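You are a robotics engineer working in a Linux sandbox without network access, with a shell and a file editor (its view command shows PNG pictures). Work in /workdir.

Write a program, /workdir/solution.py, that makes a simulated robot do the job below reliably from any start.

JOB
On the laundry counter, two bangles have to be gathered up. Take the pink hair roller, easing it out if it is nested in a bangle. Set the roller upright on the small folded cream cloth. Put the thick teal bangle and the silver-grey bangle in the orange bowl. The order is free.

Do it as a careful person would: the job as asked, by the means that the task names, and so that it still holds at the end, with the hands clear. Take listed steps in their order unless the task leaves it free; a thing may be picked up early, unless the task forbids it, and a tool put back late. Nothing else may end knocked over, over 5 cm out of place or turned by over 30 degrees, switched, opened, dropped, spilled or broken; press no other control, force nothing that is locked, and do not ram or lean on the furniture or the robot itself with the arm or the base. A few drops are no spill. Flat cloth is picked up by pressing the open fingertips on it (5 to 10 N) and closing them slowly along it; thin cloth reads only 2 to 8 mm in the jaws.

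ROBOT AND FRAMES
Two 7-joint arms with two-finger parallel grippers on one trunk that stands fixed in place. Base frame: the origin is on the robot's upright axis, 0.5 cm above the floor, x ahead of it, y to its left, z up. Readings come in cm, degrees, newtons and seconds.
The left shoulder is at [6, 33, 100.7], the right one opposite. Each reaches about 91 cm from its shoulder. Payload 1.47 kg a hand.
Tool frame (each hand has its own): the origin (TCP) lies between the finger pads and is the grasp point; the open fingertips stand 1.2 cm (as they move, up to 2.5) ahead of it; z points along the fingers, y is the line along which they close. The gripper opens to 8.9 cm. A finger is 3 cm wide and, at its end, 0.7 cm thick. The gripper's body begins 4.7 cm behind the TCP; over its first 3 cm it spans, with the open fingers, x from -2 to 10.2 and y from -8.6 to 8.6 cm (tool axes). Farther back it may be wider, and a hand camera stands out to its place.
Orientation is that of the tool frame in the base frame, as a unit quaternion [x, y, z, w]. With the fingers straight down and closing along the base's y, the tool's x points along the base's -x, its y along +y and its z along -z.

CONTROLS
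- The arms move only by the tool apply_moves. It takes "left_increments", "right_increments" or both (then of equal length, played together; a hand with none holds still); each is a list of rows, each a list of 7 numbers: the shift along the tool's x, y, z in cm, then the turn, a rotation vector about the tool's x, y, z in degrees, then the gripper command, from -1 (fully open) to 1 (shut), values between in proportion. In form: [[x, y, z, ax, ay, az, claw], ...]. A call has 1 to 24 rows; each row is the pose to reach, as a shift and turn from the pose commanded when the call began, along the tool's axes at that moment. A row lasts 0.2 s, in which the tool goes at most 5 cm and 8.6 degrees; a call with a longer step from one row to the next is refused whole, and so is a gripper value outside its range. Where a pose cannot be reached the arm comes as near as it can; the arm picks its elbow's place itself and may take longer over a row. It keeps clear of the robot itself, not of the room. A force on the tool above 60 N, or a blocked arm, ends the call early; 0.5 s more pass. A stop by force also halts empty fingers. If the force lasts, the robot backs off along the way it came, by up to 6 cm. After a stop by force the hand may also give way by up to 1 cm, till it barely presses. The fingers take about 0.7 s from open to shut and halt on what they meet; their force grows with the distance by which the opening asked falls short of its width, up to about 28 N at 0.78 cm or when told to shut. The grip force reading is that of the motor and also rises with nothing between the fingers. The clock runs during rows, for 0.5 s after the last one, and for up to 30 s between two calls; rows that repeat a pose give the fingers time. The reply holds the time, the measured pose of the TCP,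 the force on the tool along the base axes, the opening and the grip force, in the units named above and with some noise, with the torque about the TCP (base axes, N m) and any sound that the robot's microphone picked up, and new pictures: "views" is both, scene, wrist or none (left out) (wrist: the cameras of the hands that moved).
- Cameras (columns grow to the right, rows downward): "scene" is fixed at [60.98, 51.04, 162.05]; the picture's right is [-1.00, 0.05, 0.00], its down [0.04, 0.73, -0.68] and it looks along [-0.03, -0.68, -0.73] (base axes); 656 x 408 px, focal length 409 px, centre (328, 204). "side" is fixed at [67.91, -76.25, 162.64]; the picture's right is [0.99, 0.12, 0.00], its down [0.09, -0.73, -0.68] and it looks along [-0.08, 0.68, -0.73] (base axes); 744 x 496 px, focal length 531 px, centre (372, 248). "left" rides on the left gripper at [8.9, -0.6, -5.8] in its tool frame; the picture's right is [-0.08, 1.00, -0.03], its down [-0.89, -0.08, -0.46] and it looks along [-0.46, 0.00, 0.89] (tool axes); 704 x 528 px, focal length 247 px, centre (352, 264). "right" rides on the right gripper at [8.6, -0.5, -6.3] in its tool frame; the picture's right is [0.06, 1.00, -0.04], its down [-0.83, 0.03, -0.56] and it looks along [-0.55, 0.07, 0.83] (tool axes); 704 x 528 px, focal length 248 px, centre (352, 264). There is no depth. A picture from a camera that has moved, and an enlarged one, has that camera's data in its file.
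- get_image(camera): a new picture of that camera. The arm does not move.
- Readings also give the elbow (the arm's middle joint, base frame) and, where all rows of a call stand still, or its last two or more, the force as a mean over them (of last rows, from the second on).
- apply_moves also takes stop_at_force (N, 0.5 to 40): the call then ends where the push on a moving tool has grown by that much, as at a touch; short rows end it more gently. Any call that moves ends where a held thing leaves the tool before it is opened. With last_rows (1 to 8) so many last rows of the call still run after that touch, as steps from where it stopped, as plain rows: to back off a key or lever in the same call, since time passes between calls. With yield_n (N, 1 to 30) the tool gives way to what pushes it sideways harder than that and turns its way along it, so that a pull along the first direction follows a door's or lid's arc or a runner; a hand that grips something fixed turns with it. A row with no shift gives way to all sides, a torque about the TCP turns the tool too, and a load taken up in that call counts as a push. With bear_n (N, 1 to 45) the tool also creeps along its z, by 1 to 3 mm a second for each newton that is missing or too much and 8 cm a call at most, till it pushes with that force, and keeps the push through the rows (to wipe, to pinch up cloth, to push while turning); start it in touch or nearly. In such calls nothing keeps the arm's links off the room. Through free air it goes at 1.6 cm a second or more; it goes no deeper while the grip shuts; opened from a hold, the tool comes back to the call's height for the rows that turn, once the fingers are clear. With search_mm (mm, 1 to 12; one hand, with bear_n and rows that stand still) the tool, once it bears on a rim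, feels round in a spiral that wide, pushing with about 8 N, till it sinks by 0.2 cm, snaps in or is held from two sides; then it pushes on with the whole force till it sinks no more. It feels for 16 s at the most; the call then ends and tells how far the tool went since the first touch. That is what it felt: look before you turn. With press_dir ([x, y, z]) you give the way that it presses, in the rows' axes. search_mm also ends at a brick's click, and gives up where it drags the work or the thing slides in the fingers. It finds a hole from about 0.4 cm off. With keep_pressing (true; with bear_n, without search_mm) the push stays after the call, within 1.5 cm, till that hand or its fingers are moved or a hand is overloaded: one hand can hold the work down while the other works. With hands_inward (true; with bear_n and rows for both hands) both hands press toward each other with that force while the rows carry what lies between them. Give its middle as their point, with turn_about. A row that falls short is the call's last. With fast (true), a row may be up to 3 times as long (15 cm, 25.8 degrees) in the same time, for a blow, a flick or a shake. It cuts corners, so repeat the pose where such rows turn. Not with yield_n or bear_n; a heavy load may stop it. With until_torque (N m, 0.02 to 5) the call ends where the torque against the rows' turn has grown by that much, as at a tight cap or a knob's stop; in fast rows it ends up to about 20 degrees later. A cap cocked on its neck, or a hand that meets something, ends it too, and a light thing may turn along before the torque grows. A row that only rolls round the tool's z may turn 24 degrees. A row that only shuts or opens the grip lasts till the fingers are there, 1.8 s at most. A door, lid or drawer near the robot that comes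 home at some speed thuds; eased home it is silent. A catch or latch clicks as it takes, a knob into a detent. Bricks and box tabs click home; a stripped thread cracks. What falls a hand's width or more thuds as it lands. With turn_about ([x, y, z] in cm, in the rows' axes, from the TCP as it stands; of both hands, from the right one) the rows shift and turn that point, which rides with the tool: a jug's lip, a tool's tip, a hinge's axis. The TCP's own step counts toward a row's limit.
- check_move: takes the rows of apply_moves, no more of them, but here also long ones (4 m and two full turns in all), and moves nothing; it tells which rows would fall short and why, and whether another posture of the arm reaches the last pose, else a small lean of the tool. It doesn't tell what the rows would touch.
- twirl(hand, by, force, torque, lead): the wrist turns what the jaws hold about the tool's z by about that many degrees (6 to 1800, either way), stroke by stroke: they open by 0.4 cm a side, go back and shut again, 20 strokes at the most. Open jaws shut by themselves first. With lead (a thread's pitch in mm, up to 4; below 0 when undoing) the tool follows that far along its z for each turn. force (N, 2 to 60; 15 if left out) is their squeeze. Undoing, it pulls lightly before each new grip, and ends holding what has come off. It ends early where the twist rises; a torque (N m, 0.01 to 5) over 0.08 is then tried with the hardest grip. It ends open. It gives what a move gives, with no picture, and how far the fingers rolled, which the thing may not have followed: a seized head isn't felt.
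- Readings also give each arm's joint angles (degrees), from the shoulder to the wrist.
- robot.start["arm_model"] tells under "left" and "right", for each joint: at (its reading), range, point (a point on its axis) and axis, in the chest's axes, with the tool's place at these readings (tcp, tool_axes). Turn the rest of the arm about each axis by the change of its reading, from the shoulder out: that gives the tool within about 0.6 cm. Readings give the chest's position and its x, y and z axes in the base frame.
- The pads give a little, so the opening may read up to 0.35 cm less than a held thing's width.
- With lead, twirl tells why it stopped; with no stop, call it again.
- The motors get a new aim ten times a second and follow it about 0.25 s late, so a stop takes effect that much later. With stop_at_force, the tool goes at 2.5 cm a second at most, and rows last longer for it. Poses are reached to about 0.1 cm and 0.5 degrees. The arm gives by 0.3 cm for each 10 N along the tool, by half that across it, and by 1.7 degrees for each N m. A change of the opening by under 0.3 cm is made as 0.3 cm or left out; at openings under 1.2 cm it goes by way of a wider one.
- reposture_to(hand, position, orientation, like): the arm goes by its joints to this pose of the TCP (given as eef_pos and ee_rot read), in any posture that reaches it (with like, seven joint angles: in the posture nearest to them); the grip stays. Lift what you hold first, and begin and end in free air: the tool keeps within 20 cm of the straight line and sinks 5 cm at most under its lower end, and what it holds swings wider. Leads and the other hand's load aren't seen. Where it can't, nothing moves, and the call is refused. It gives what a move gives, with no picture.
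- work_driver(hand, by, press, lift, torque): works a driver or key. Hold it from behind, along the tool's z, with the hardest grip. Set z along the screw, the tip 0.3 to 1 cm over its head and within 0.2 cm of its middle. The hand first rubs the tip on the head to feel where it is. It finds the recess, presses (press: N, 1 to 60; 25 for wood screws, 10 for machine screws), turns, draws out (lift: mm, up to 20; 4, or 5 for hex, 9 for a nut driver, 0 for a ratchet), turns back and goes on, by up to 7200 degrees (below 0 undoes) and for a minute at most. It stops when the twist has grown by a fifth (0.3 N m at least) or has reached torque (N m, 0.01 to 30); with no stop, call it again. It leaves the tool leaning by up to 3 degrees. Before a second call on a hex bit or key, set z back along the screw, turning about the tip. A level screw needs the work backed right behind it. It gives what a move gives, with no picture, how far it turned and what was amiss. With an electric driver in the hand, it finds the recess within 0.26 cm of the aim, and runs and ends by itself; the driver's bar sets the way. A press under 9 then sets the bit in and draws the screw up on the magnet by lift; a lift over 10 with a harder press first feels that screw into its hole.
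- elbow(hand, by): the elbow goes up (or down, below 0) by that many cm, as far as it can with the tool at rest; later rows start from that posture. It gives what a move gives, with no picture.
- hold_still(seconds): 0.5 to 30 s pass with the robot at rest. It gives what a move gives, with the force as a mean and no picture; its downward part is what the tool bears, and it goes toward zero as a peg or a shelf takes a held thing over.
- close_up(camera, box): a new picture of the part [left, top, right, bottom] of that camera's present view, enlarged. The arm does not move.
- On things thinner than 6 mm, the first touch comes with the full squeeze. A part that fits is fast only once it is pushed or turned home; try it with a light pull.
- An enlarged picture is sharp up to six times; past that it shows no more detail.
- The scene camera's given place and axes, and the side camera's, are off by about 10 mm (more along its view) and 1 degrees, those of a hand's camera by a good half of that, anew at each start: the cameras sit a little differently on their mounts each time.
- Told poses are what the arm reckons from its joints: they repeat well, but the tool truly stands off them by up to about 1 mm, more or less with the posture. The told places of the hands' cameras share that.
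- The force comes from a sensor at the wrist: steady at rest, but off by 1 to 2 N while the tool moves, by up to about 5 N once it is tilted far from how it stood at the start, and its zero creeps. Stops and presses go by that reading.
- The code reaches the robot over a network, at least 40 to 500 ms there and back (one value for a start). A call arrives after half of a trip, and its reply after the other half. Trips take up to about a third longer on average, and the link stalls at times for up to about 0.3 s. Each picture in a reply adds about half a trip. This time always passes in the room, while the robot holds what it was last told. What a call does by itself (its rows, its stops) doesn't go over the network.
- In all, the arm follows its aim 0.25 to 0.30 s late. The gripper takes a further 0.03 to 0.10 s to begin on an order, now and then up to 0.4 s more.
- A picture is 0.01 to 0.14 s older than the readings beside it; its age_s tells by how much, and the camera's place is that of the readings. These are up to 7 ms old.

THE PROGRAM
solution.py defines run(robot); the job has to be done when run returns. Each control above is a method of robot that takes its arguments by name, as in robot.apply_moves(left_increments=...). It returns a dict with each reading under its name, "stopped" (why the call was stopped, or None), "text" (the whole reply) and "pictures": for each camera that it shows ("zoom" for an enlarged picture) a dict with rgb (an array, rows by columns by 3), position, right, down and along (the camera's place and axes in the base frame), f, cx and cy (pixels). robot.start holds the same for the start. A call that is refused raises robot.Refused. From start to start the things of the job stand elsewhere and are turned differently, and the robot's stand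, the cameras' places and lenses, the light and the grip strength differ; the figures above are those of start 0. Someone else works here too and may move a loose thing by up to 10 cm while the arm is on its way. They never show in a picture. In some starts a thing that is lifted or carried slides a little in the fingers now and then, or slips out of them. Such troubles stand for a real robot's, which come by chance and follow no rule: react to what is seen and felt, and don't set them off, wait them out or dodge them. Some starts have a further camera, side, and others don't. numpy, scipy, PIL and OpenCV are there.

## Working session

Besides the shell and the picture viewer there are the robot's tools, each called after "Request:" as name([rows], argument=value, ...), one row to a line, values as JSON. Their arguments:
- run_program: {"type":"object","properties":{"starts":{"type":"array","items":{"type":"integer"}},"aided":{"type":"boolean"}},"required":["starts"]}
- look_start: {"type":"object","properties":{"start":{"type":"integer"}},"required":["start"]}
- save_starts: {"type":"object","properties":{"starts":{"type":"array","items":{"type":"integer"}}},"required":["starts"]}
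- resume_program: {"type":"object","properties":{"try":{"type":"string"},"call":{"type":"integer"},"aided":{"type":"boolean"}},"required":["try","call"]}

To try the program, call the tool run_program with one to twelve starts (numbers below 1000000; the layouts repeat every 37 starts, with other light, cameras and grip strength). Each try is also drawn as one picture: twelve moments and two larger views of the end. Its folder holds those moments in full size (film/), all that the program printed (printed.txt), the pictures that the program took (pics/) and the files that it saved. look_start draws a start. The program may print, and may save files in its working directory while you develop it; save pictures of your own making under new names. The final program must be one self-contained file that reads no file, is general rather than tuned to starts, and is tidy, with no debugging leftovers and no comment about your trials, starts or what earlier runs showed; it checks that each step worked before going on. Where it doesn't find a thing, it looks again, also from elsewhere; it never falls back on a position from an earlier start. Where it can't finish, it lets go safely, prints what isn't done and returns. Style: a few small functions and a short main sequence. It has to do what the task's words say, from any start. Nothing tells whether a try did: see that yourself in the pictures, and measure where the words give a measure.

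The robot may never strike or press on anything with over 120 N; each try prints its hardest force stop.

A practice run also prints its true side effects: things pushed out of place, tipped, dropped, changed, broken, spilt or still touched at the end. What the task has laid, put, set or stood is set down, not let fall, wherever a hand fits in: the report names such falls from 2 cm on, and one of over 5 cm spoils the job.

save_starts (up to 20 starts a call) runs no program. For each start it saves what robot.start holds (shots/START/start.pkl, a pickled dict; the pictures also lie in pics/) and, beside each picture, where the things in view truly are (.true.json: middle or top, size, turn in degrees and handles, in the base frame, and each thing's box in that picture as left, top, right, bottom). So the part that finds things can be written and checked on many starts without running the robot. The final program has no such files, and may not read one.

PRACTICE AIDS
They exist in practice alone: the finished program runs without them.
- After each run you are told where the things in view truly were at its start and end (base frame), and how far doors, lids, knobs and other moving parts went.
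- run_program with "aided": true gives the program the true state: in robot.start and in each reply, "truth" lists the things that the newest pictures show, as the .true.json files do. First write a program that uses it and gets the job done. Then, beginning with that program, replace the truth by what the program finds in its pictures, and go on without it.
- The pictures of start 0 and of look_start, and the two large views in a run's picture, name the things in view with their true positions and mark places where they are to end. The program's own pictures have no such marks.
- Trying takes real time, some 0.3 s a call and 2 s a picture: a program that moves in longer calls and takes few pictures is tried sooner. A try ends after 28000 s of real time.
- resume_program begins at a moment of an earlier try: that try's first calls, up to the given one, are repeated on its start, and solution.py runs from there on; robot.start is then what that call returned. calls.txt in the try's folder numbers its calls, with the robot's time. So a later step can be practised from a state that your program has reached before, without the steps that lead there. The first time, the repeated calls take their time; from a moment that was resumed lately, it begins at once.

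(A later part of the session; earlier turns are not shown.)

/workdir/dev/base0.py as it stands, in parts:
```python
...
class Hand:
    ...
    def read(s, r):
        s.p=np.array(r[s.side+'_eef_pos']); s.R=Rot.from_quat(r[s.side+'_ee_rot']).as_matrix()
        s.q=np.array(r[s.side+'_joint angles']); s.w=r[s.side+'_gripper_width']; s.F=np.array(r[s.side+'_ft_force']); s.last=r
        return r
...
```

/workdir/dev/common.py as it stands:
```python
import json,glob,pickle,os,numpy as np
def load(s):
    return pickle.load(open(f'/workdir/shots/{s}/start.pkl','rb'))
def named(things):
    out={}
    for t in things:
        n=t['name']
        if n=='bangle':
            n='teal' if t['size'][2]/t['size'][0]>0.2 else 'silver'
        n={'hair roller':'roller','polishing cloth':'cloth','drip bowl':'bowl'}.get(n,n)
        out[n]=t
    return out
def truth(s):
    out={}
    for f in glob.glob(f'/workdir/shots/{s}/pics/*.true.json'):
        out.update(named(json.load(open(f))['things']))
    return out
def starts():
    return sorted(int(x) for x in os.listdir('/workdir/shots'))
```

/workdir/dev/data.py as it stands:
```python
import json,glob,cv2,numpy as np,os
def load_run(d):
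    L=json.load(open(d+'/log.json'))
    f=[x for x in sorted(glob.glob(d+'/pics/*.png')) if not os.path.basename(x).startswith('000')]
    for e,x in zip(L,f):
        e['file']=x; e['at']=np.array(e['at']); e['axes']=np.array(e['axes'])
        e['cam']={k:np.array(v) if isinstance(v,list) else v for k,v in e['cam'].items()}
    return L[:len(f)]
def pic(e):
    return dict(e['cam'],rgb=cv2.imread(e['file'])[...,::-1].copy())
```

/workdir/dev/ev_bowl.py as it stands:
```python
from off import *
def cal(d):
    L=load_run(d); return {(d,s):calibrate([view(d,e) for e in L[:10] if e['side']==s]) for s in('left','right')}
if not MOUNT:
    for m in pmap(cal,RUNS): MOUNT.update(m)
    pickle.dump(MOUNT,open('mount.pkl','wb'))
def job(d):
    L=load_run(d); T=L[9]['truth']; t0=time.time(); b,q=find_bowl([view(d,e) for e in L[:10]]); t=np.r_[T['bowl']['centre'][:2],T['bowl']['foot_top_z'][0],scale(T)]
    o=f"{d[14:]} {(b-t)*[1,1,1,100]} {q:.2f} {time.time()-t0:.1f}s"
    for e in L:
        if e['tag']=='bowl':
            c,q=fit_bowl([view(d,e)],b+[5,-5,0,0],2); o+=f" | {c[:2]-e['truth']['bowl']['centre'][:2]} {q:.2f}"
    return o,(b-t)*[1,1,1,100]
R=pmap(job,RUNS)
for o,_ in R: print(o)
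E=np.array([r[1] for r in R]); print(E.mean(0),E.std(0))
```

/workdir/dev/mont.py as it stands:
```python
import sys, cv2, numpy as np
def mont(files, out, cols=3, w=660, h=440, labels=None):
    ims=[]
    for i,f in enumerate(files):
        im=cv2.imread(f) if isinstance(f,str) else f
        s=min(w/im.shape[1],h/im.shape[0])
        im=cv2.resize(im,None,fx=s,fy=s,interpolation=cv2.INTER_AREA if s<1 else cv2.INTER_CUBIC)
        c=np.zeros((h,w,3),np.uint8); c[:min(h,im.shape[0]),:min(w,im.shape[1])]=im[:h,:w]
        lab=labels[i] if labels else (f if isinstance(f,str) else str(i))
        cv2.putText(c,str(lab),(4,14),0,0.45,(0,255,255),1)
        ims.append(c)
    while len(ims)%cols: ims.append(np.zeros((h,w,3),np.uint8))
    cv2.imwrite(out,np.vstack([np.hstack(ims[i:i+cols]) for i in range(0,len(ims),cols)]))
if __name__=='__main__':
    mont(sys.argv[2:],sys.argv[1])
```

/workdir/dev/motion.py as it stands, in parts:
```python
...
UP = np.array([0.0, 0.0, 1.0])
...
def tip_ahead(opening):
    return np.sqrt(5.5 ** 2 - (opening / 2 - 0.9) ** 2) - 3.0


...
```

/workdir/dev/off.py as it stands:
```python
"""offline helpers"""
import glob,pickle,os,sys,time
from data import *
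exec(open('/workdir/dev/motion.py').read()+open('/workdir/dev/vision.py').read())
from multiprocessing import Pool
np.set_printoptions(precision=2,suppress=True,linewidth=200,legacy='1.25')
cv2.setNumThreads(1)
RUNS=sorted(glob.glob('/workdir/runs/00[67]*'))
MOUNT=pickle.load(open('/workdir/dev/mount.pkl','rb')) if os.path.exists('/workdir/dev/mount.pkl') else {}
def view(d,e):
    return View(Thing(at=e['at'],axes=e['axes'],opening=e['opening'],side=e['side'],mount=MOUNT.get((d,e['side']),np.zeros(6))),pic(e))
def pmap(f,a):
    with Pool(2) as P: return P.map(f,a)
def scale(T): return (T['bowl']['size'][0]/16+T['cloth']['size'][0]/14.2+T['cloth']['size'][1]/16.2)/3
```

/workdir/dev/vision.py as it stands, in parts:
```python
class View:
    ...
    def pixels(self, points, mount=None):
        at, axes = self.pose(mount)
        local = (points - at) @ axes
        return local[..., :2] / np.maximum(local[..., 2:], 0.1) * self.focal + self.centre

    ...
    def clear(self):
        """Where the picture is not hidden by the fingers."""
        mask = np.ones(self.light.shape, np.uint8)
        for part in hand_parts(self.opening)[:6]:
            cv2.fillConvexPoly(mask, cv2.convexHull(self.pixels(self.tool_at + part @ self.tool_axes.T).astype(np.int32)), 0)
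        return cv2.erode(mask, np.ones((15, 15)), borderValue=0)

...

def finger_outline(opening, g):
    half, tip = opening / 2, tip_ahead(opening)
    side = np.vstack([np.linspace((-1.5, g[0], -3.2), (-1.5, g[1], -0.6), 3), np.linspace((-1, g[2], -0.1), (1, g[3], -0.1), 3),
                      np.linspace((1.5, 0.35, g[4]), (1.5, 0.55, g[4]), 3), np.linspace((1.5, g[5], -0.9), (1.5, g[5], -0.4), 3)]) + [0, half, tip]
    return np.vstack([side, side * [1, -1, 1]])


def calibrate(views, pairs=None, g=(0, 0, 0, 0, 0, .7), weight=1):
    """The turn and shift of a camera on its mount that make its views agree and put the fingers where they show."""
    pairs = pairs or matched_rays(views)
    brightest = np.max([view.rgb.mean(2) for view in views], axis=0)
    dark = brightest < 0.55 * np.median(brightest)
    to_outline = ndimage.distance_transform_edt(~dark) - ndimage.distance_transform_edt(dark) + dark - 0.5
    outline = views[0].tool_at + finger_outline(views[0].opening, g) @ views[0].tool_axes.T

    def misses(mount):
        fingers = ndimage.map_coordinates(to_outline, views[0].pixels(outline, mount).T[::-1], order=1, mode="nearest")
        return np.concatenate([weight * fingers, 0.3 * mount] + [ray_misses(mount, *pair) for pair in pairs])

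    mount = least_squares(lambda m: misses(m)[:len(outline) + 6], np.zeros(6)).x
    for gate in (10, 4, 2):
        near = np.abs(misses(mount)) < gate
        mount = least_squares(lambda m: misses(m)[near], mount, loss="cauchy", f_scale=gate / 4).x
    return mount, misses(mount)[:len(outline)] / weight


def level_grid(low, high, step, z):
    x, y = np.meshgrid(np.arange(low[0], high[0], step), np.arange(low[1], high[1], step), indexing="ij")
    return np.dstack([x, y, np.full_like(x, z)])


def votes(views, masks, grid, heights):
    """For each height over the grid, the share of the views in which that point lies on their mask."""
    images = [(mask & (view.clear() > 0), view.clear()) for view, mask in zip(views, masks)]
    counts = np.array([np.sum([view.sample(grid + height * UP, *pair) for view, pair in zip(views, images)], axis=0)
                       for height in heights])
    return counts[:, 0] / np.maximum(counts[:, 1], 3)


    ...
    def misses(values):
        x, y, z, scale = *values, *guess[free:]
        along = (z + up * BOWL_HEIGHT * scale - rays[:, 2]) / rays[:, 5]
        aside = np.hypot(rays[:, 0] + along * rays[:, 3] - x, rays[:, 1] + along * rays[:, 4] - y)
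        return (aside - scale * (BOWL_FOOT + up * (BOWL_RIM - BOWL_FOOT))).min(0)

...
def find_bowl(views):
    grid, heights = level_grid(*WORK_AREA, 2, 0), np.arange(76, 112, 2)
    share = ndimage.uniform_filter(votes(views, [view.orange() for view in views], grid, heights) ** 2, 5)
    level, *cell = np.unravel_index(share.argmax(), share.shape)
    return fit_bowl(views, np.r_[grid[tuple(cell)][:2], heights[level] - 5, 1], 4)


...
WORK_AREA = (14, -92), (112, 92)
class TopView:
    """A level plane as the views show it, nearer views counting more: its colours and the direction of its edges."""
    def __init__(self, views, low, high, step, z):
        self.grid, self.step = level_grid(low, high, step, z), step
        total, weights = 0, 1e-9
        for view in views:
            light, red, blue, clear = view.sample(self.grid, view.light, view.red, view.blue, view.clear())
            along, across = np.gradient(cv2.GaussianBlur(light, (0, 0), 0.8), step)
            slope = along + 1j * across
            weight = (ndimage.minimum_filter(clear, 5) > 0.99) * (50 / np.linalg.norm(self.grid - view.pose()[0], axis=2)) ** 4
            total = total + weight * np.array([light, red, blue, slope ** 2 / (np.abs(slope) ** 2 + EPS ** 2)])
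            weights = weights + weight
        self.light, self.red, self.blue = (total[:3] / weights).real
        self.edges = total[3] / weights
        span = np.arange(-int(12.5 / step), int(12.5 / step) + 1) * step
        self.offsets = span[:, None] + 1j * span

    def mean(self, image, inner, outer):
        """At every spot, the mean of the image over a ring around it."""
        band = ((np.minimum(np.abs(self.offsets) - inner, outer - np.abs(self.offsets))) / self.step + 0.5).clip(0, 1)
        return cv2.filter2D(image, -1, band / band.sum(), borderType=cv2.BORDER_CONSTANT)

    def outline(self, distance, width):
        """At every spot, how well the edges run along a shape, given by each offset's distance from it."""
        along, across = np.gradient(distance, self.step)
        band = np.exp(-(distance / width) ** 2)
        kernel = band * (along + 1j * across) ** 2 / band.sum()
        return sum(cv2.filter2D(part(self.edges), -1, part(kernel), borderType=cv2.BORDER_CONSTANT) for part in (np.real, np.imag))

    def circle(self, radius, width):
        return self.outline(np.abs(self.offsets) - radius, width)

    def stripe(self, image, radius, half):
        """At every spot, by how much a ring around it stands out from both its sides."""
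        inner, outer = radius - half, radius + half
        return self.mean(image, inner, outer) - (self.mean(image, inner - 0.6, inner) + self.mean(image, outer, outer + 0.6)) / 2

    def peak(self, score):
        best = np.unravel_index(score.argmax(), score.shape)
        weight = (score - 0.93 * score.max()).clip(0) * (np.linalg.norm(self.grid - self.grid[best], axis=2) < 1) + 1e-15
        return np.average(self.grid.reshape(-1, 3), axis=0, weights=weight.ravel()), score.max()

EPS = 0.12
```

```bash
cd /workdir/dev; python3 - <<'P'
s=open('vision.py').read()
a=s.index("def finger_outline"); b=s.index("def calibrate")
s=s[:a]+'''def finger_outline(opening):
    """Points, in the tool frame, on the fingertip edges that the hand's camera sees against the room."""
    lines = [((-1.5, 0.04, -2.2), (-1.5, 0.04, -0.6)), ((-1, 0.04, -0.1), (1, 0.04, -0.1)),
             ((1.5, 0.35, -0.13), (1.5, 0.55, -0.13)), ((1.5, 0.77, -0.9), (1.5, 0.77, -0.4))]
    side = np.vstack([np.linspace(*ends, 3) for ends in lines]) + [0, opening / 2, tip_ahead(opening)]
    return np.vstack([side, side * [1, -1, 1]])


'''+s[b:]
s=s.replace("pairs=None, g=(0, 0, 0, 0, 0, .7), weight=1","pairs=None, weight=1").replace("views[0].opening, g)","views[0].opening)")
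s=s.replace("np.zeros(6)).x\n    for gate","np.zeros(6), loss=\"soft_l1\").x\n    for gate")
open('vision.py','w').write(s)
P
cat > ev_cal.py <<'P'
from off import *
def job(a):
    d,side=a;L=load_run(d);vs=[view(d,e) for e in L[:10] if e['side']==side];t=time.time()
    m,r=calibrate(vs); return m,np.abs(r).max(),time.time()-t
K=[(d,s) for d in RUNS for s in('left','right')];R=pmap(job,K)
print(np.array([r[1] for r in R]),np.mean([r[2] for r in R]))
pickle.dump({k:r[0] for k,r in zip(K,R)},open('mount.pkl','wb'))
P
cp mount.pkl mount_sift.pkl; time python3 ev_cal.py; python3 ev_bowl.py; python3 ev_parts.py | grep ==
```

```text
[0.61 0.72 0.78 0.45 0.67 0.74 0.88 0.38 0.58 0.73 0.94 4.13 0.47 0.67 0.85 0.47 0.69 0.53 0.69 1.22 0.57 1.01 0.67 0.77 0.72 0.75 0.76 0.78 0.66 0.51 0.62 0.63 1.09 8.47 3.26 0.46 0.68 0.74 0.66
 0.63 1.12 0.55 0.83 0.83 0.71 0.67 0.58 0.87] 1.9596345176299412
006_start1 [ 0.12  0.18 -0.18  0.1 ] 0.98 0.6s | [0.02 0.04] 1.00 | [0.06 0.05] 1.00
006_start16 [ 0.08  0.01 -0.21  0.79] 0.98 0.8s
006_start18 [ 0.07  0.07 -0.1   0.38] 0.98 0.7s | [0.04 0.04] 1.00 | [0.05 0.06] 1.00
006_start2 [-0.13  0.03  0.06 -0.5 ] 0.99 0.8s | [0.05 0.05] 1.00 | [-0.01  0.04] 1.00
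006_start34 [ 0.17 -0.07  0.15  0.29] 0.98 0.5s | [0.04 0.02] 1.00 | [0.05 0.01] 1.00
006_start37 [-0.02  0.07 -0.2   0.27] 0.99 0.5s | [-0.06 -0.06] 1.00 | [-0.11  0.03] 1.00
006_start4 [ 0.09 -0.03  0.05  0.36] 0.99 0.8s | [-0.05 -0.07] 1.00 | [ 0.03 -0.08] 1.00
006_start5 [-0.02  0.01 -0.19  0.62] 0.98 0.5s | [-0.11  0.05] 1.00 | [-0.08  0.1 ] 1.00
006_start6 [ 0.12  0.   -0.15  0.75] 0.94 0.5s | [ 0.12 -0.12] 1.00 | [ 0.12 -0.13] 1.00
006_start7 [-0.08  0.05  0.02 -0.02] 0.99 0.8s | [ 0.06 -0.1 ] 1.00 | [-0.    0.09] 1.00
006_start8 [ 0.01 -0.01 -0.23  0.15] 0.97 0.8s | [-0.06 -0.  ] 1.00 | [-0.03  0.02] 1.00
006_start9 [ 0.15 -0.07 -0.11 -0.05] 0.97 0.8s | [ 0.06 -0.09] 1.00 | [ 0.03 -0.09] 1.00
007_start1013 [ 0.04  0.05 -0.13  0.5 ] 0.99 0.5s | [0.   0.03] 1.00 | [ 0.01 -0.  ] 1.00
007_start1018 [0.03 0.03 0.02 0.08] 0.99 0.5s | [-0.01  0.07] 1.00 | [-0.02  0.02] 1.00
007_start1022 [ 0.07  0.04 -0.13 -0.17] 0.99 0.5s | [-0.    0.01] 1.00 | [0.06 0.1 ] 1.00
007_start1023 [ 0.04 -0.02 -0.05  0.49] 0.97 0.8s | [ 0.07 -0.02] 1.00 | [-0.    0.05] 1.00
007_start1024 [ 0.02 -0.03 -0.04  0.15] 0.95 0.8s | [-0.02  0.02] 1.00 | [-0.06  0.04] 1.00
007_start1025 [ 0.13 -0.13 -0.05  0.07] 1.00 0.7s | [ 0.04 -0.19] 1.00 | [ 0.03 -0.18] 1.00
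007_start1027 [ 0.01  0.13 -0.19  0.37] 0.92 0.5s | [-0.05  0.1 ] 0.99 | [ 0.02 -0.01] 1.00
007_start1029 [ 0.15  0.21 -0.29  1.2 ] 0.97 0.5s | [-0.08  0.11] 1.00 | [-0.08  0.15] 1.00
007_start1030 [ 0.05  0.02 -0.09  0.65] 1.00 0.5s | [-0.03  0.01] 1.00 | [-0.07  0.02] 1.00
007_start1031 [-0.02  0.02  0.1  -0.4 ] 0.99 0.8s | [0.   0.04] 1.00 | [0.04 0.09] 1.00
007_start1034 [-0.11  0.05  0.21 -0.48] 0.96 0.8s | [ 0.05 -0.03] 1.00 | [ 0.03 -0.04] 1.00
007_start53 [-0.03  0.02  0.08  0.5 ] 0.99 0.7s
[ 0.04  0.03 -0.07  0.25] [0.08 0.07 0.13 0.4 ]
  == silver edge [ 0.5  -0.04  0.7 ] [0.11 0.16 0.02] [0.7  0.46] 0.6469845489633832
  == silver blue [-0.16 -0.02  0.07] [0.1  0.1  0.02] [0.4  0.25] 0.03579704047406948
  == silver blue2 [-0.15 -0.01  0.05] [0.11 0.08 0.01] [0.43 0.18] 0.030191771888244817
  == silver light [-0.01 -0.01  0.82] [3.38 3.23 0.1 ] [8.   6.88] 0.7107633443393477
  == silver edge2 [ 0.5  -0.05  1.51] [0.11 0.17 0.05] [0.64 0.5 ] 1.3824070622899387
  == teal edge [0.26 0.03 0.7 ] [0.13 0.11 0.04] [0.48 0.27] 0.5837211841324035
  == teal teal [-0.02 -0.02  0.83] [0.07 0.06 0.04] [0.17 0.13] 0.6856825038876704
  == teal edge2 [0.7  0.01 1.57] [0.21 0.2  0.09] [0.85 0.63] 1.3216317737464434
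  == roller edge [0.02 0.   1.79] [0.06 0.07 0.05] [0.15 0.2 ] 1.6424805286035533
  == roller pink [ 0.14 -0.04  0.03] [1.43 1.06 0.01] [6.64 5.2 ] 0.02607005513511176
  == roller light [-0.01  0.03  1.24] [2.8  4.27 0.07] [6.67 6.79] 1.1014379399153458
real	0m55.518s
user	1m36.714s
sys	0m4.056s
```

```bash
cd /workdir/dev; python3 - <<'P'
s=open('vision.py').read()
s=s.replace("pairs=None, weight=1","").replace("def calibrate(views, )","def calibrate(views)").replace("pairs = pairs or matched_rays","pairs = matched_rays").replace("weight * fingers","fingers").replace("    return mount, misses(mount)[:len(outline)] / weight","    return mount")
s=s.replace("\nEPS = 0.12\n","").replace("EPS ** 2","0.12 ** 2")
s+='''

def teal_score(top, scale):
    teal = (-top.red / 0.3).clip(0, 1) * (np.abs(top.blue - 0.05) < 0.25)
    return top.stripe(teal, 3.0 * scale, 0.72 * scale) + 0.3 * top.circle(3.0 * scale, 0.9)


def silver_score(top, scale):
    radius, tube = 2.95 * scale, 0.5 * scale
    coloured = top.mean((np.hypot(top.red, top.blue) / 0.15 - 1).clip(0, 1), radius - tube, radius + tube)
    grey = top.stripe((top.blue - top.red).clip(-0.15, 0.2), radius, tube)
    return (top.circle(radius, 0.7) + K1 * grey + K2 * top.stripe(top.light, radius, tube).clip(-0.2, 0.2)) * (1 - coloured)


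def roller_score(top, scale):
    pink = top.mean(((top.red + top.blue) / 0.1).clip(0, 1), 0.7 * scale, 1.5 * scale)
    return (top.circle(1.6 * scale, 0.2) + top.circle(0.62 * scale, 0.2)) * (0.3 + 0.3 * pink)


def cloth_score(top, scale):
    scores = []
    for angle in range(0, 180, 9):
        local = top.offsets * np.exp(1j * np.radians(angle))
        scores.append(top.outline(np.maximum(np.abs(local.real) - 7.1 * scale, np.abs(local.imag) - 8.1 * scale), 0.5))
    return 1.3 * np.max(scores, axis=0) * top.mean(1.0 * (np.hypot(top.red, top.blue + 0.07) < 0.15), -1, 6)

K1, K2 = 4, 0.5
LOOKS = {"teal": (0.72, teal_score), "silver": (0.5, silver_score), "roller": (6.0, roller_score), "cloth": (0.9, cloth_score)}
'''
open('vision.py','w').write(s)
P
cat > ev_find.py <<'P'
from off import *
def test(vs,n,lo,hi,step,z,s,c):
    top=TopView(vs,lo,hi,step,z+LOOKS[n][0]*s);sc=LOOKS[n][1](top,s);far=np.linalg.norm(top.grid[...,:2]-c[:2],axis=2)>(8 if n=='cloth' else 3)
    p,q=top.peak(sc*~far);p2,q2=top.peak(sc*far)
    return np.r_[(p-c)[:2],q,q2,p2[:2]]
def job(d):
    L=load_run(d);out=[];vs=[view(d,e) for e in L[:10]];b,_=find_bowl(vs);z,s=b[2:];t=time.time()
    for n in LOOKS: out.append((d[14:],n,'survey',test(vs,n,*WORK_AREA,.25,z,s,np.array(L[9]['truth'][n]['centre']))))
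    t=time.time()-t
    for e in L:
        n=e['tag'].replace('_near','')
        if n in LOOKS and e['truth'][n]['tilt']<3:
            c=np.array(e['truth'][n]['centre']);out.append((d[14:],n,e['tag'],test([view(d,e)],n,c-20,c+20,.125,z,s,c)))
    if d==RUNS[0]: print('time',t)
    return out
R=sum(pmap(job,RUNS),[])
for k in sorted({r[1:3] for r in R}):
    rs=[r for r in R if r[1:3]==k];E=np.array([r[3] for r in rs])
    print(k,'bias',E[:,:2].mean(0),'sd',E[:,:2].std(0),'max',np.abs(E[:,:2]).max(0),'score',np.percentile(E[:,2],[0,50]),'rival',np.percentile(E[:,3],[50,100]))
    for r in rs:
        if r[3][2]-r[3][3]<.2: print('      ',r[0],r[3])
P
time python3 ev_find.py
```

```text
time 3.097337484359741
('cloth', 'cloth') bias [0.45 0.05] sd [0.31 0.28] max [1.52 1.  ] score [0.32 0.47] rival [0.27 0.43]
       006_start18 [ 1.52 -0.09  0.47  0.28 26.49 66.05]
       006_start2 [ 0.26 -0.46  0.4   0.23 96.66 -0.72]
       006_start34 [ 0.46  0.21  0.46  0.28 75.51 20.69]
       006_start37 [ 0.15  0.16  0.51  0.43 80.05 14.04]
       006_start4 [ 0.33 -0.13  0.48  0.4  78.21 28.6 ]
       006_start5 [ 0.21 -0.04  0.5   0.32 80.82 20.4 ]
       006_start7 [ 0.42  0.19  0.47  0.27 91.79 23.23]
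       006_start8 [ 0.26  0.02  0.45  0.27 80.28 32.6 ]
       006_start9 [ 0.24 -0.01  0.43  0.4  76.24 22.74]
       007_start1018 [  0.58   0.2    0.32   0.24 101.14   6.99]
       007_start1022 [ 0.36 -0.01  0.45  0.31 75.61 24.55]
       007_start1023 [ 1.12  1.    0.47  0.32 39.4  84.25]
       007_start1024 [ 0.47 -0.12  0.42  0.29 87.04 16.58]
       007_start1029 [ 0.21 -0.07  0.57  0.37 80.62 24.74]
       007_start1030 [ 0.33  0.31  0.39  0.25 59.32 15.36]
('cloth', 'survey') bias [-0.18 -0.02] sd [0.11 0.11] max [0.49 0.3 ] score [0.52 0.68] rival [0.42 0.5 ]
       006_start16 [ -0.12   0.02   0.64   0.46  31.05 -30.89]
       006_start18 [ 0.08 -0.3   0.52  0.33 31.91  7.09]
       006_start2 [-0.49 -0.08  0.65  0.46 23.33  0.25]
       006_start34 [-0.08 -0.12  0.65  0.47 40.5  30.76]
       007_start1022 [-0.13  0.04  0.66  0.49 34.52 -0.01]
       007_start1034 [-0.22 -0.04  0.65  0.5  40.35 19.24]
('roller', 'roller') bias [0.01 0.01] sd [0.07 0.08] max [0.14 0.2 ] score [0.95 1.02] rival [0.28 0.4 ]
('roller', 'roller_near') bias [0.03 0.01] sd [0.07 0.08] max [0.16 0.25] score [0.66 0.85] rival [0.26 0.37]
('roller', 'survey') bias [ 0.03 -0.05] sd [0.48 0.24] max [2.3  1.15] score [0.09 0.77] rival [0.3  0.47]
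       007_start1023 [ 2.3  -1.15  0.09  0.26 20.   63.25]
('silver', 'silver') bias [-0.11 -0.02] sd [0.08 0.1 ] max [0.3  0.35] score [0.76 0.97] rival [0.3  1.13]
       007_start1031 [ -0.15   0.04   0.97   1.13  81.45 -24.37]
('silver', 'silver_near') bias [-0.15 -0.03] sd [0.13 0.12] max [0.38 0.29] score [0.35 0.69] rival [0.33 0.4 ]
       007_start1030 [ -0.1    0.03   0.35   0.3   61.75 -20.11]
('silver', 'survey') bias [ 0.02 -0.02] sd [0.14 0.17] max [0.32 0.49] score [0.5  0.78] rival [0.38 0.47]
       006_start7 [ 0.03 -0.21  0.5   0.46 21.92 15.46]
('teal', 'survey') bias [-0.02  0.02] sd [0.1  0.07] max [0.25 0.15] score [0.31 0.85] rival [0.23 0.29]
       006_start16 [  0.06  -0.06   0.31   0.22 101.99  88.75]
       007_start1023 [-0.25  0.11  0.35  0.28 89.14 59.13]
       007_start53 [-0.1  -0.1   0.37  0.22 96.65 89.03]
('teal', 'teal') bias [-0.04 -0.03] sd [0.09 0.07] max [0.2  0.18] score [0.84 1.03] rival [0.11 0.27]
('teal', 'teal_near') bias [-0.11 -0.08] sd [0.12 0.1 ] max [0.28 0.31] score [0.67 0.73] rival [0.14 0.19]
real	0m58.716s
user	1m49.729s
sys	0m4.267s
```

```bash
cd /workdir/dev; cat > t.py <<'P'
from off import *
from mont import mont
import common
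P={n:np.array([common.truth(s)[n]['centre'][:2]+[s] for s in common.starts() if n in common.truth(s)]) for n in('roller','silver','cloth','bowl')}
for n,p in P.items():
    r=np.hypot(p[:,0],p[:,1]);a=np.degrees(np.arctan2(p[:,1],p[:,0]));print(n,len(p),np.sort(r)[[0,1,2,-2,-1]],np.sort(a)[[0,1,2,-3,-2,-1]])
ims=[]
d='/workdir/runs/007_start1023';L=load_run(d);print(L[9]['truth']['roller']['centre'])
for e in L[:10]:
    v=view(d,e);im=v.rgb[...,::-1].copy();u=v.pixels(np.array(L[9]['truth']['roller']['centre'])+3*UP);cv2.circle(im,tuple(u.clip(-999,999).astype(int)),25,(0,0,255),2);cv2.drawContours(im,cv2.findContours(v.clear(),1,1)[0],-1,(0,255,0),1);ims.append(im)
d='/workdir/runs/007_start1031';L=load_run(d)
for e in L:
    if e['tag'] in('silver','cloth'):
        v=view(d,e);im=v.rgb[...,::-1].copy();u=v.pixels(np.array([81.45,-24.37,e['truth']['silver']['centre'][2]]));cv2.circle(im,tuple(u.astype(int)),5,(0,0,255),2);ims.append(im)
mont(ims,'m1.jpg',4,440,330)
P
python3 t.py
```

```text
roller 40 [50.74 53.62 53.76 90.37 93.2 ] [-27.97 -27.97 -26.61  47.15  48.87  57.4 ]
silver 40 [55.09 56.97 57.48 87.35 89.9 ] [-37.69 -36.57 -35.64  21.41  22.26  28.69]
cloth 40 [56.1  61.6  62.43 89.67 89.82] [-16.27 -11.33  -0.4   58.75  66.01  73.45]
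bowl 40 [ 60.68  71.64  73.31  97.75 100.61] [-32.   -21.62 -20.56  32.85  43.96  46.98]
[32.2, 50.4, 93.5]
```

View /workdir/dev/m1.jpg

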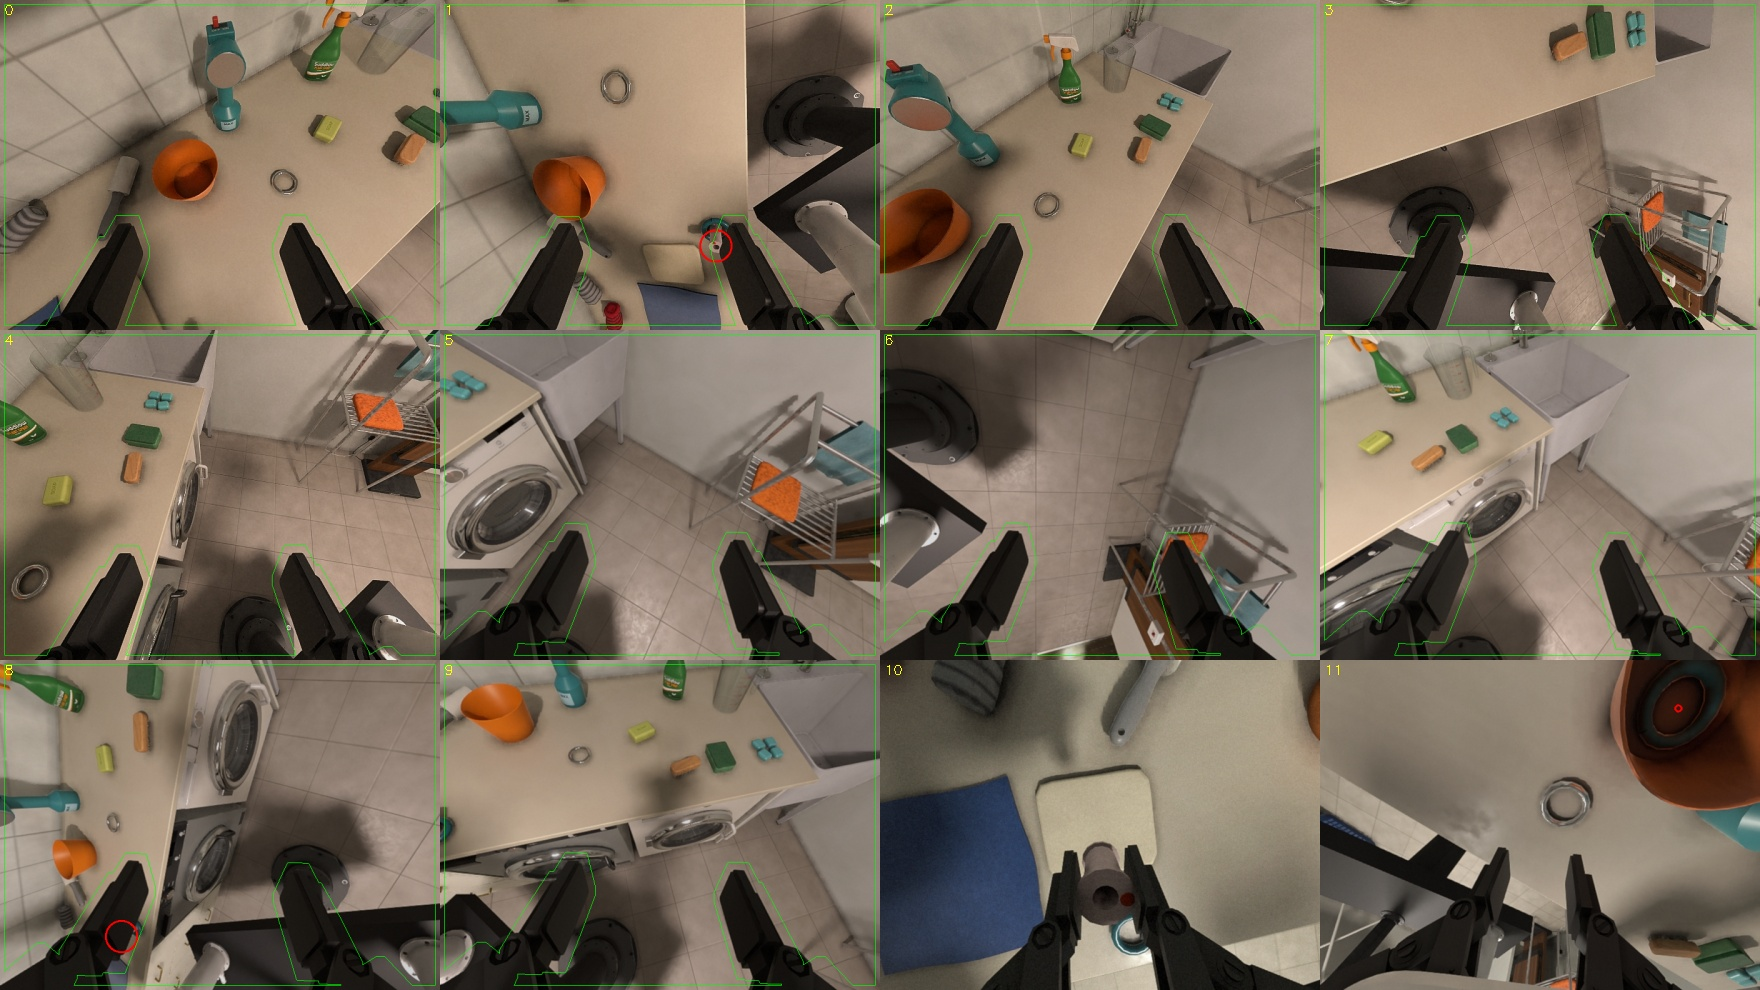

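```bash
cd /workdir/dev; python3 - <<'P'
s=open('vision.py').read()
s=s.replace("self.edges = total[3] / weights","self.edges, self.seen = total[3] / weights, 1.0 * (weights > 1e-3)")
s=s.replace('''        band = ((np.minimum(np.abs(self.offsets) - inner, outer - np.abs(self.offsets))) / self.step + 0.5).clip(0, 1)
        return cv2.filter2D(image, -1, band / band.sum(), borderType=cv2.BORDER_CONSTANT)''','''        band = (np.minimum(np.abs(self.offsets) - inner, outer - np.abs(self.offsets)) / self.step + 0.5).clip(0, 1)
        return self.blend(image * self.seen, band, band)''')
s=s.replace('''        kernel = band * (along + 1j * across) ** 2 / band.sum()
        return sum(cv2.filter2D(part(self.edges), -1, part(kernel), borderType=cv2.BORDER_CONSTANT) for part in (np.real, np.imag))''','''        return self.blend(self.edges, band * (along + 1j * across) ** 2, band)''')
s=s.replace('''    def mean(self, image, inner, outer):''','''    def blend(self, image, kernel, band):
        real, imaginary, seen = (cv2.filter2D(a, -1, b, borderType=cv2.BORDER_CONSTANT)
                                 for a, b in ((image.real, kernel.real), (image.imag, kernel.imag), (self.seen, band)))
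        return (real + imaginary) / np.maximum(seen, 0.75 * band.sum())

    def mean(self, image, inner, outer):''')
s=s.replace("1.3 * np.max(scores","np.max(scores")
s=s.replace("K1, K2 = 4, 0.5","K1, K2 = 3, 0.3")
open('vision.py','w').write(s)
s=open('ev_find.py').read()
s=s.replace("def test(vs,n,lo,hi,step,z,s,c):","def test(vs,n,lo,hi,step,z,s,c):\n    if n=='cloth': step=.4")
s=s.replace("sc=LOOKS[n][1](top,s);","sc=LOOKS[n][1](top,s)*(np.linalg.norm(top.grid[...,:2],axis=2)>40)*(np.linalg.norm(top.grid[...,:2],axis=2)<112)*(np.linalg.norm(top.grid[...,:2]-B[:2],axis=2)>7);")
s=s.replace("def job(d):","def job(d):\n    global B").replace("z,s=b[2:];","z,s=b[2:];B=b;")
open('ev_find.py','w').write(s)
P
time python3 ev_find.py
```

```text
time 3.390383243560791
('cloth', 'cloth') bias [0.34 0.2 ] sd [0.47 0.6 ] max [1.44 1.88] score [0.2  0.46] rival [0.28 0.45]
       006_start18 [ 1.44 -0.29  0.37  0.26 26.73 66.05]
       006_start2 [ 0.01 -0.36  0.36  0.24 96.44 -0.69]
       006_start37 [ 1.39  1.52  0.47  0.45 79.58 14.1 ]
       006_start4 [ 0.31 -0.02  0.45  0.43 77.76 28.52]
       006_start5 [-0.07 -0.07  0.46  0.31 82.67 21.64]
       006_start6 [ 0.33  0.87  0.4   0.22 79.4   3.19]
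       006_start7 [ 0.39  0.56  0.47  0.29 91.89 42.48]
       006_start8 [-0.06  0.24  0.46  0.28 80.91 32.76]
       006_start9 [ 0.04 -0.    0.41  0.43 76.55 22.83]
       007_start1018 [  1.36  -0.52   0.2    0.25 100.44   7.47]
       007_start1022 [ 0.03 -0.16  0.46  0.28 77.25 24.53]
       007_start1023 [-0.55  1.88  0.45  0.33 39.25 83.99]
       007_start1024 [ 0.15 -0.06  0.4   0.29 86.82 16.44]
       007_start1025 [  0.21  -0.2    0.44   0.25 106.4    0.05]
       007_start1027 [ 0.21  0.07  0.46  0.28 75.86 64.87]
       007_start1030 [ 0.26  0.89  0.34  0.25 59.3  15.07]
('cloth', 'survey') bias [-0.25 -0.04] sd [0.12 0.12] max [0.57 0.37] score [0.36 0.52] rival [0.37 0.43]
       006_start1 [-0.22  0.1   0.52  0.37 26.53 30.54]
       006_start16 [ -0.29  -0.08   0.43   0.36  30.99 -31.01]
       006_start18 [ 0.01 -0.37  0.36  0.34 20.38 35.33]
       006_start2 [-0.57 -0.1   0.51  0.4  26.42 71.66]
       006_start34 [-0.14 -0.08  0.51  0.37 40.52 30.86]
       006_start37 [-0.29  0.1   0.54  0.37 46.4  34.36]
       006_start4 [ -0.21  -0.15   0.54   0.38  24.17 -32.28]
       006_start5 [ -0.25  -0.14   0.49   0.37  31.02 -31.21]
       006_start6 [ -0.2   -0.     0.5    0.39  18.19 -36.8 ]
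       006_start7 [ -0.38  -0.2    0.47   0.37  24.12 -32.25]
       006_start8 [-0.28  0.05  0.49  0.38 18.24 73.12]
       007_start1013 [-0.2   0.12  0.54  0.37 39.6   8.19]
       007_start1018 [-0.48  0.02  0.44  0.32 48.85 29.88]
       007_start1022 [ -0.15  -0.     0.53   0.37  64.27 -89.1 ]
       007_start1027 [-0.22 -0.03  0.52  0.43 25.36 31.36]
       007_start1030 [-0.19 -0.09  0.54  0.35 22.   33.6 ]
       007_start1034 [-0.26  0.08  0.5   0.42 40.44 19.25]
       007_start53 [-0.37 -0.1   0.5   0.36 44.79 35.84]
('roller', 'roller') bias [0.01 0.01] sd [0.07 0.08] max [0.14 0.2 ] score [0.95 1.02] rival [0.29 0.4 ]
('roller', 'roller_near') bias [0.03 0.01] sd [0.07 0.08] max [0.16 0.25] score [0.66 0.85] rival [0.27 0.51]
('roller', 'survey') bias [ 0.03 -0.05] sd [0.48 0.24] max [2.3  1.15] score [0.12 0.77] rival [0.28 0.42]
       007_start1023 [ 2.3  -1.15  0.12  0.26 20.   63.25]
('silver', 'silver') bias [-0.11 -0.02] sd [0.08 0.09] max [0.29 0.25] score [0.74 0.89] rival [0.31 0.45]
('silver', 'silver_near') bias [-0.15 -0.04] sd [0.14 0.12] max [0.37 0.32] score [0.34 0.8 ] rival [0.31 0.44]
       007_start1030 [ -0.1   -0.     0.34   0.27  35.8  -27.19]
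('silver', 'survey') bias [ 0.03 -0.03] sd [0.14 0.16] max [0.34 0.45] score [0.47 0.72] rival [0.34 0.4 ]
       006_start7 [ 0.05 -0.26  0.47  0.39 45.54 37.35]
       007_start1025 [ -0.13   0.15   0.53   0.34 102.12  29.77]
('teal', 'survey') bias [-0.02  0.02] sd [0.1  0.07] max [0.25 0.15] score [0.31 0.85] rival [0.22 0.29]
       006_start16 [ 0.06 -0.06  0.31  0.21 99.72 -7.  ]
       007_start1023 [-0.25  0.11  0.47  0.28 89.14 59.13]
       007_start53 [-0.1  -0.1   0.37  0.22 99.57 -6.88]
('teal', 'teal') bias [-0.04 -0.03] sd [0.09 0.07] max [0.2  0.18] score [0.99 1.03] rival [0.14 0.27]
('teal', 'teal_near') bias [-0.12 -0.08] sd [0.13 0.11] max [0.3  0.32] score [0.89 0.95] rival [0.17 0.24]
real	1m5.243s
user	2m2.312s
sys	0m2.878s
```

```bash
cd /workdir/dev; cat > t.py <<'P'
from off import *
from mont import mont
ims=[]
for r in('006_start18','007_start1018','006_start37','007_start1030','006_start16'):
    d='/workdir/runs/'+r;L=load_run(d);T=L[9]['truth'];s=scale(T);z=T['bowl']['foot_top_z'][0];c=np.array(T['cloth']['centre'])
    for es in(L[:10],[e for e in L if e['tag']=='cloth'] or L[:1]):
        top=TopView([view(d,e) for e in es],c-16,c+16,.25,z+.9*s)
        a=np.radians(T['cloth']['yaw']);box=np.array([[1,1],[1,-1],[-1,-1],[-1,1]])*[7.1*s,8.1*s]@np.array([[np.cos(a),np.sin(a)],[-np.sin(a),np.cos(a)]])
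        for im in((top.light-np.median(top.light))*250+128,top.blue*700+128,np.abs(top.edges)*255):
            im=cv2.cvtColor(cv2.resize(im.clip(0,255).astype(np.uint8),(256,256)),8)
            for p in box: cv2.circle(im,tuple((p[::-1]*8+128).astype(int)),2,(0,0,255),-1)
            ims.append(im[::-1,::-1].copy())
mont(ims,'m1.jpg',6,256,256)
P
python3 t.py
```

```text
(no output)
```

View /workdir/dev/m1.jpg

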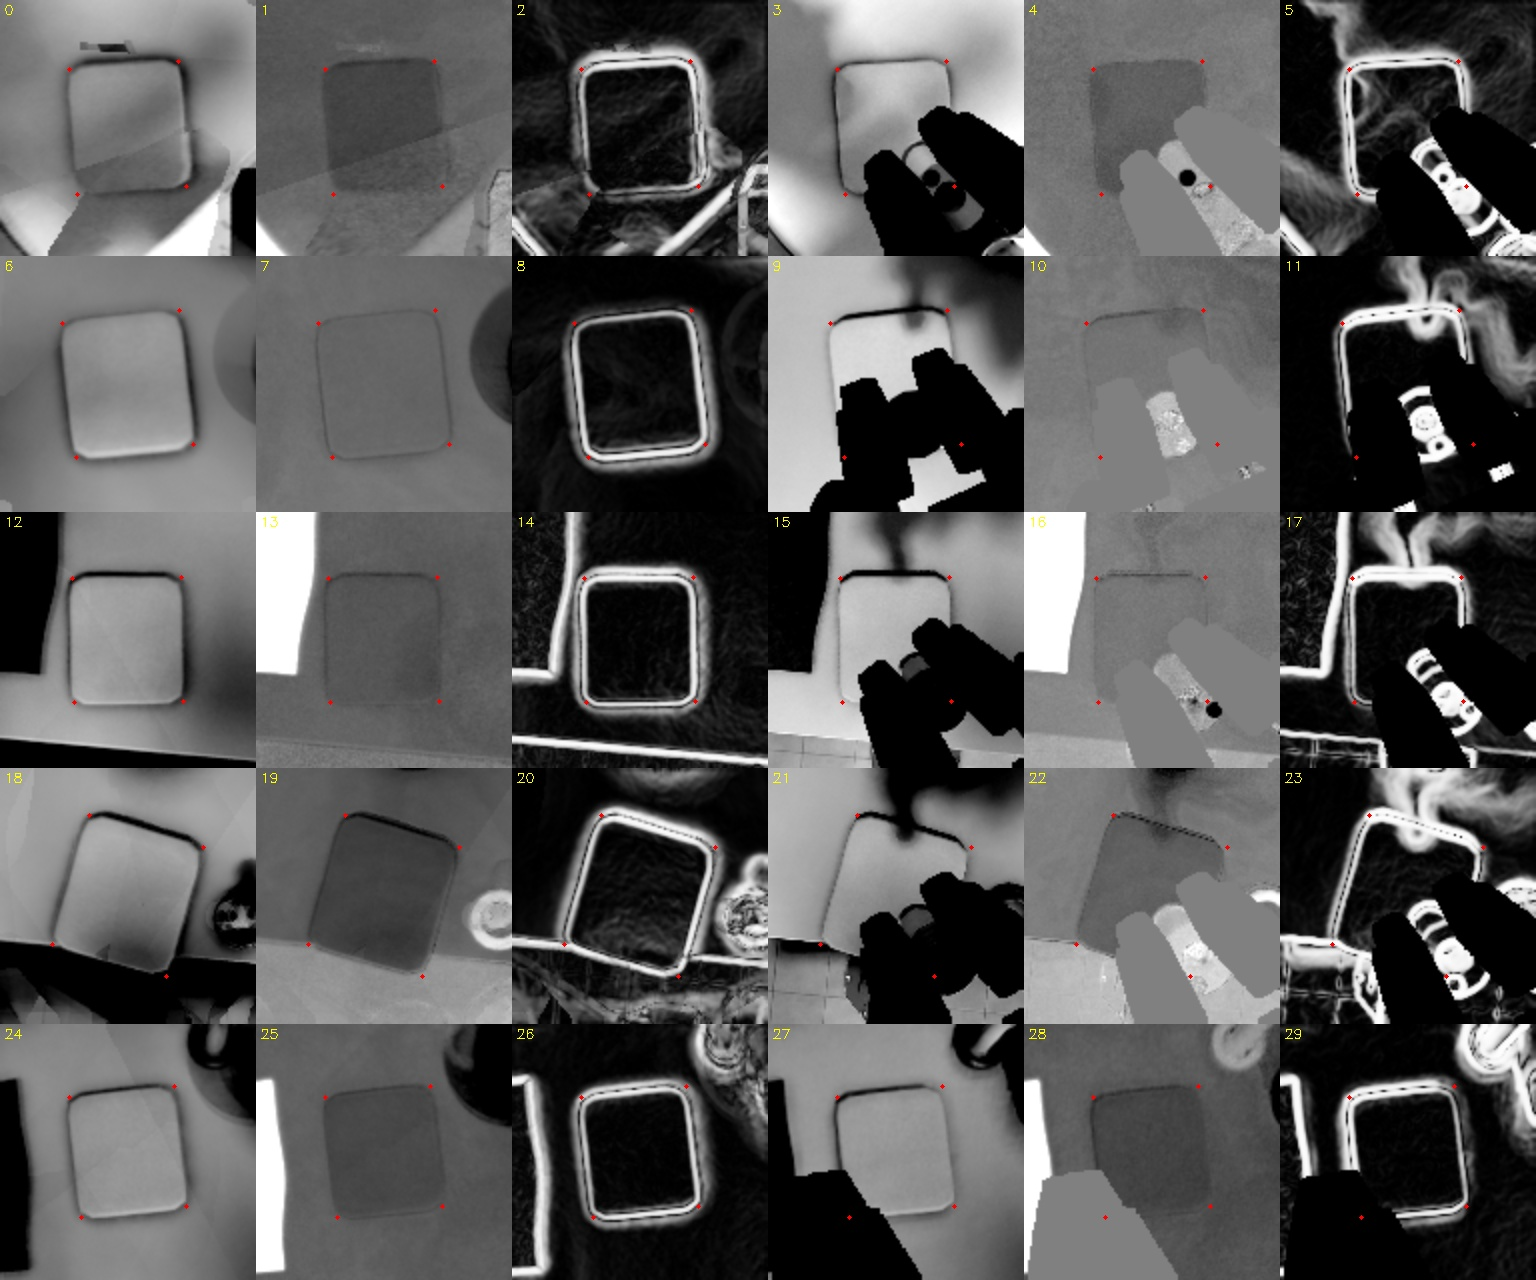

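```bash
cd /workdir/dev; python3 - <<'P'
s=open('vision.py').read()
a=s.index("def cloth_score"); b=s.index("K1, K2 =")
s=s[:a]+'''def cloth_score(top, scale):
    scores = []
    for angle in range(0, 180, 6):
        local = top.offsets * np.exp(1j * np.radians(angle))
        corner = np.hypot((np.abs(local.real) - 5.1 * scale).clip(0), (np.abs(local.imag) - 6.1 * scale).clip(0))
        scores.append(top.outline(corner - 1.8 * scale, 0.3))
    plain = (np.hypot(top.red, top.blue + 0.05) < 0.17) * (1 - np.abs(top.edges) ** 2)
    return 1.2 * np.max(scores, axis=0) * top.mean(plain, -1, 6 * scale) ** 2

'''+s[b:]
open('vision.py','w').write(s)
s=open('ev_find.py').read()
s=s.replace("step=.4","step=.25")
open('ev_find.py','w').write(s)
P
time python3 ev_find.py | grep -B100 "'roller', 'roller')"
```

```text
time 3.9496865272521973
('cloth', 'cloth') bias [0.49 0.11] sd [0.35 0.48] max [1.34 1.34] score [0.32 0.57] rival [0.35 0.52]
       006_start2 [ 1.05 -0.98  0.5   0.3  94.16 -6.21]
       006_start34 [ 0.52  0.18  0.58  0.38 75.05 20.59]
       006_start4 [ 0.26 -0.19  0.57  0.42 79.08 30.06]
       006_start7 [ 0.43  0.16  0.55  0.35 91.79 41.85]
       006_start9 [ 0.24 -0.12  0.54  0.52 76.66 22.91]
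       007_start1018 [  1.12   0.41   0.32   0.36 101.58   6.33]
       007_start1022 [ 0.38  0.09  0.55  0.38 75.58 24.71]
       007_start1023 [ 0.82  1.01  0.49  0.38 38.86 84.33]
       007_start1024 [ 0.35 -0.02  0.52  0.38 86.68 16.74]
       007_start1030 [ 0.6   0.78  0.46  0.43 43.67 14.97]
('cloth', 'survey') bias [-0.24 -0.1 ] sd [0.18 0.3 ] max [0.73 1.41] score [0.55 0.66] rival [0.42 0.51]
       006_start1 [-0.29  0.1   0.59  0.43 46.56 63.75]
       006_start16 [-0.25 -0.08  0.7   0.51 41.   87.47]
       006_start2 [-0.44 -0.25  0.57  0.38 48.63 63.22]
       007_start1022 [ -0.22   0.08   0.62   0.49  63.93 -89.02]
('roller', 'roller') bias [0.01 0.01] sd [0.07 0.08] max [0.14 0.2 ] score [0.95 1.02] rival [0.29 0.4 ]
real	1m21.593s
user	2m35.145s
sys	0m4.902s
```

```bash
cd /workdir/dev; python3 - <<'P'
s=open('vision.py').read()
a=s.index("def cloth_score"); b=s.index("K1, K2 =")
s=s[:a]+'''def cloth_score(top, scale):
    turns = np.exp(1j * np.radians(np.arange(0, 180, 6)))
    lines = [top.outline((top.offsets / turn).real, 0.35, np.abs(top.offsets) < 5.5 * scale).clip(0.02) for turn in turns]

    def facing(index, half):
        shift = turns[index] * half * scale / top.step
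        return np.prod([np.roll(lines[index], (round(s.real), round(s.imag)), (0, 1)) for s in (shift, -shift)], axis=0)

    sides = np.max([facing(i, 6.9) * facing(i - len(turns) // 2, 7.9) for i in range(len(turns))], axis=0)
    plain = (np.hypot(top.red, top.blue + 0.05) < 0.17) * (1 - np.abs(top.edges) ** 2)
    return 1.3 * sides ** 0.25 * top.mean(plain, -1, 6 * scale) ** 2

'''+s[b:]
s=s.replace("def outline(self, distance, width):","def outline(self, distance, width, part=1):").replace("band = np.exp(-(distance / width) ** 2)","band = np.exp(-(distance / width) ** 2) * part")
s=s.replace("span = np.arange(-int(12.5 / step), int(12.5 / step) + 1) * step","span = np.arange(-int(7 / step), int(7 / step) + 1) * step")
open('vision.py','w').write(s)
P
time python3 ev_find.py | grep -B100 "'roller', 'roller')"
```

```text
time 4.8080267906188965
('cloth', 'cloth') bias [0.75 0.23] sd [0.71 0.61] max [2.03 1.42] score [0.25 0.43] rival [0.23 0.38]
       006_start7 [ 0.75  0.78  0.28  0.23 90.98 41.04]
       006_start8 [-0.36 -0.2   0.29  0.33 85.11 32.89]
       006_start9 [ 1.79  0.76  0.38  0.29 80.14 23.19]
       007_start1013 [ 0.22 -0.21  0.39  0.27 82.36 -4.4 ]
       007_start1018 [  1.25   0.25   0.3    0.17  93.69 -12.33]
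       007_start1022 [-0.18 -0.43  0.38  0.24 76.67 41.24]
       007_start1023 [ 0.53  0.65  0.41  0.23 38.73 84.2 ]
       007_start1024 [ 1.86  1.34  0.25  0.38 89.45 16.25]
       007_start1030 [ 0.25  1.12  0.25  0.23 43.6  15.42]
('cloth', 'survey') bias [-0.2  -0.06] sd [0.2  0.32] max [0.97 1.52] score [0.55 0.69] rival [0.38 0.45]
       006_start7 [ -0.2    0.05   0.55   0.42  47.42 -46.79]
       007_start1034 [ -0.08  -0.05   0.61   0.44  69.55 -59.71]
('roller', 'roller') bias [0.01 0.01] sd [0.07 0.08] max [0.14 0.2 ] score [0.95 1.02] rival [0.29 0.4 ]
real	1m11.728s
user	2m15.397s
sys	0m5.582s
```

```bash
cd /workdir/dev; cat >> vision.py <<'P'


def find_clutter(views, z):
    """Which centimetre cubes above the counter hold other things; those that are tall are green or teal."""
    grid = level_grid(*WORK_AREA, 1, z)
    low = votes(views, [(np.hypot(view.red, view.blue) > 0.25) & (view.blue < 0.3) for view in views], grid, range(4))
    high = votes(views, [(view.red < -0.2) & (view.blue < 0.3) for view in views], grid, range(4, 32))
    full = ndimage.binary_opening(np.vstack([low, high]) > 0.7, np.ones((1, 2, 2)))
    full[14:] = np.maximum.accumulate(full[14:])
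    return full
P
cat > t.py <<'P'
from off import *
from mont import mont
def job(d):
    L=load_run(d);T={}
    for e in L[::-1]: T.update(e['truth'])
    z=T['bowl']['foot_top_z'][0];t=time.time();F=find_clutter([view(d,e) for e in L[:10]],z);t=time.time()-t
    im=np.dstack([F[:4].sum(0)*60,F[4:14].sum(0)*25,F[14:].any(0)*120+F[14:].sum(0)*7]).astype(np.uint8);im=cv2.resize(im,None,fx=3,fy=3,interpolation=0)
    for k,x in T.items():
        if 'foot_top_z' not in x or abs(x['foot_top_z'][0]-z)>3: continue
        a=np.radians(x['yaw']);box=x['centre'][:2]+np.array([[1,1],[1,-1],[-1,-1],[-1,1]])*x['size'][:2]/2@np.array([[np.cos(a),np.sin(a)],[-np.sin(a),np.cos(a)]])
        cv2.polylines(im,[((box-WORK_AREA[0]+.5)*3)[:,::-1].astype(np.int32)],True,(0,255,255) if k in('bowl','teal','silver','cloth') else (255,255,255),1)
    return im[::-1,::-1].copy(),f'{d[14:]} {t:.1f}'
R=pmap(job,RUNS[:20]);mont([r[0] for r in R],'m1.jpg',4,480,256,[r[1] for r in R])
P
python3 t.py
```

```text
(no output)
```

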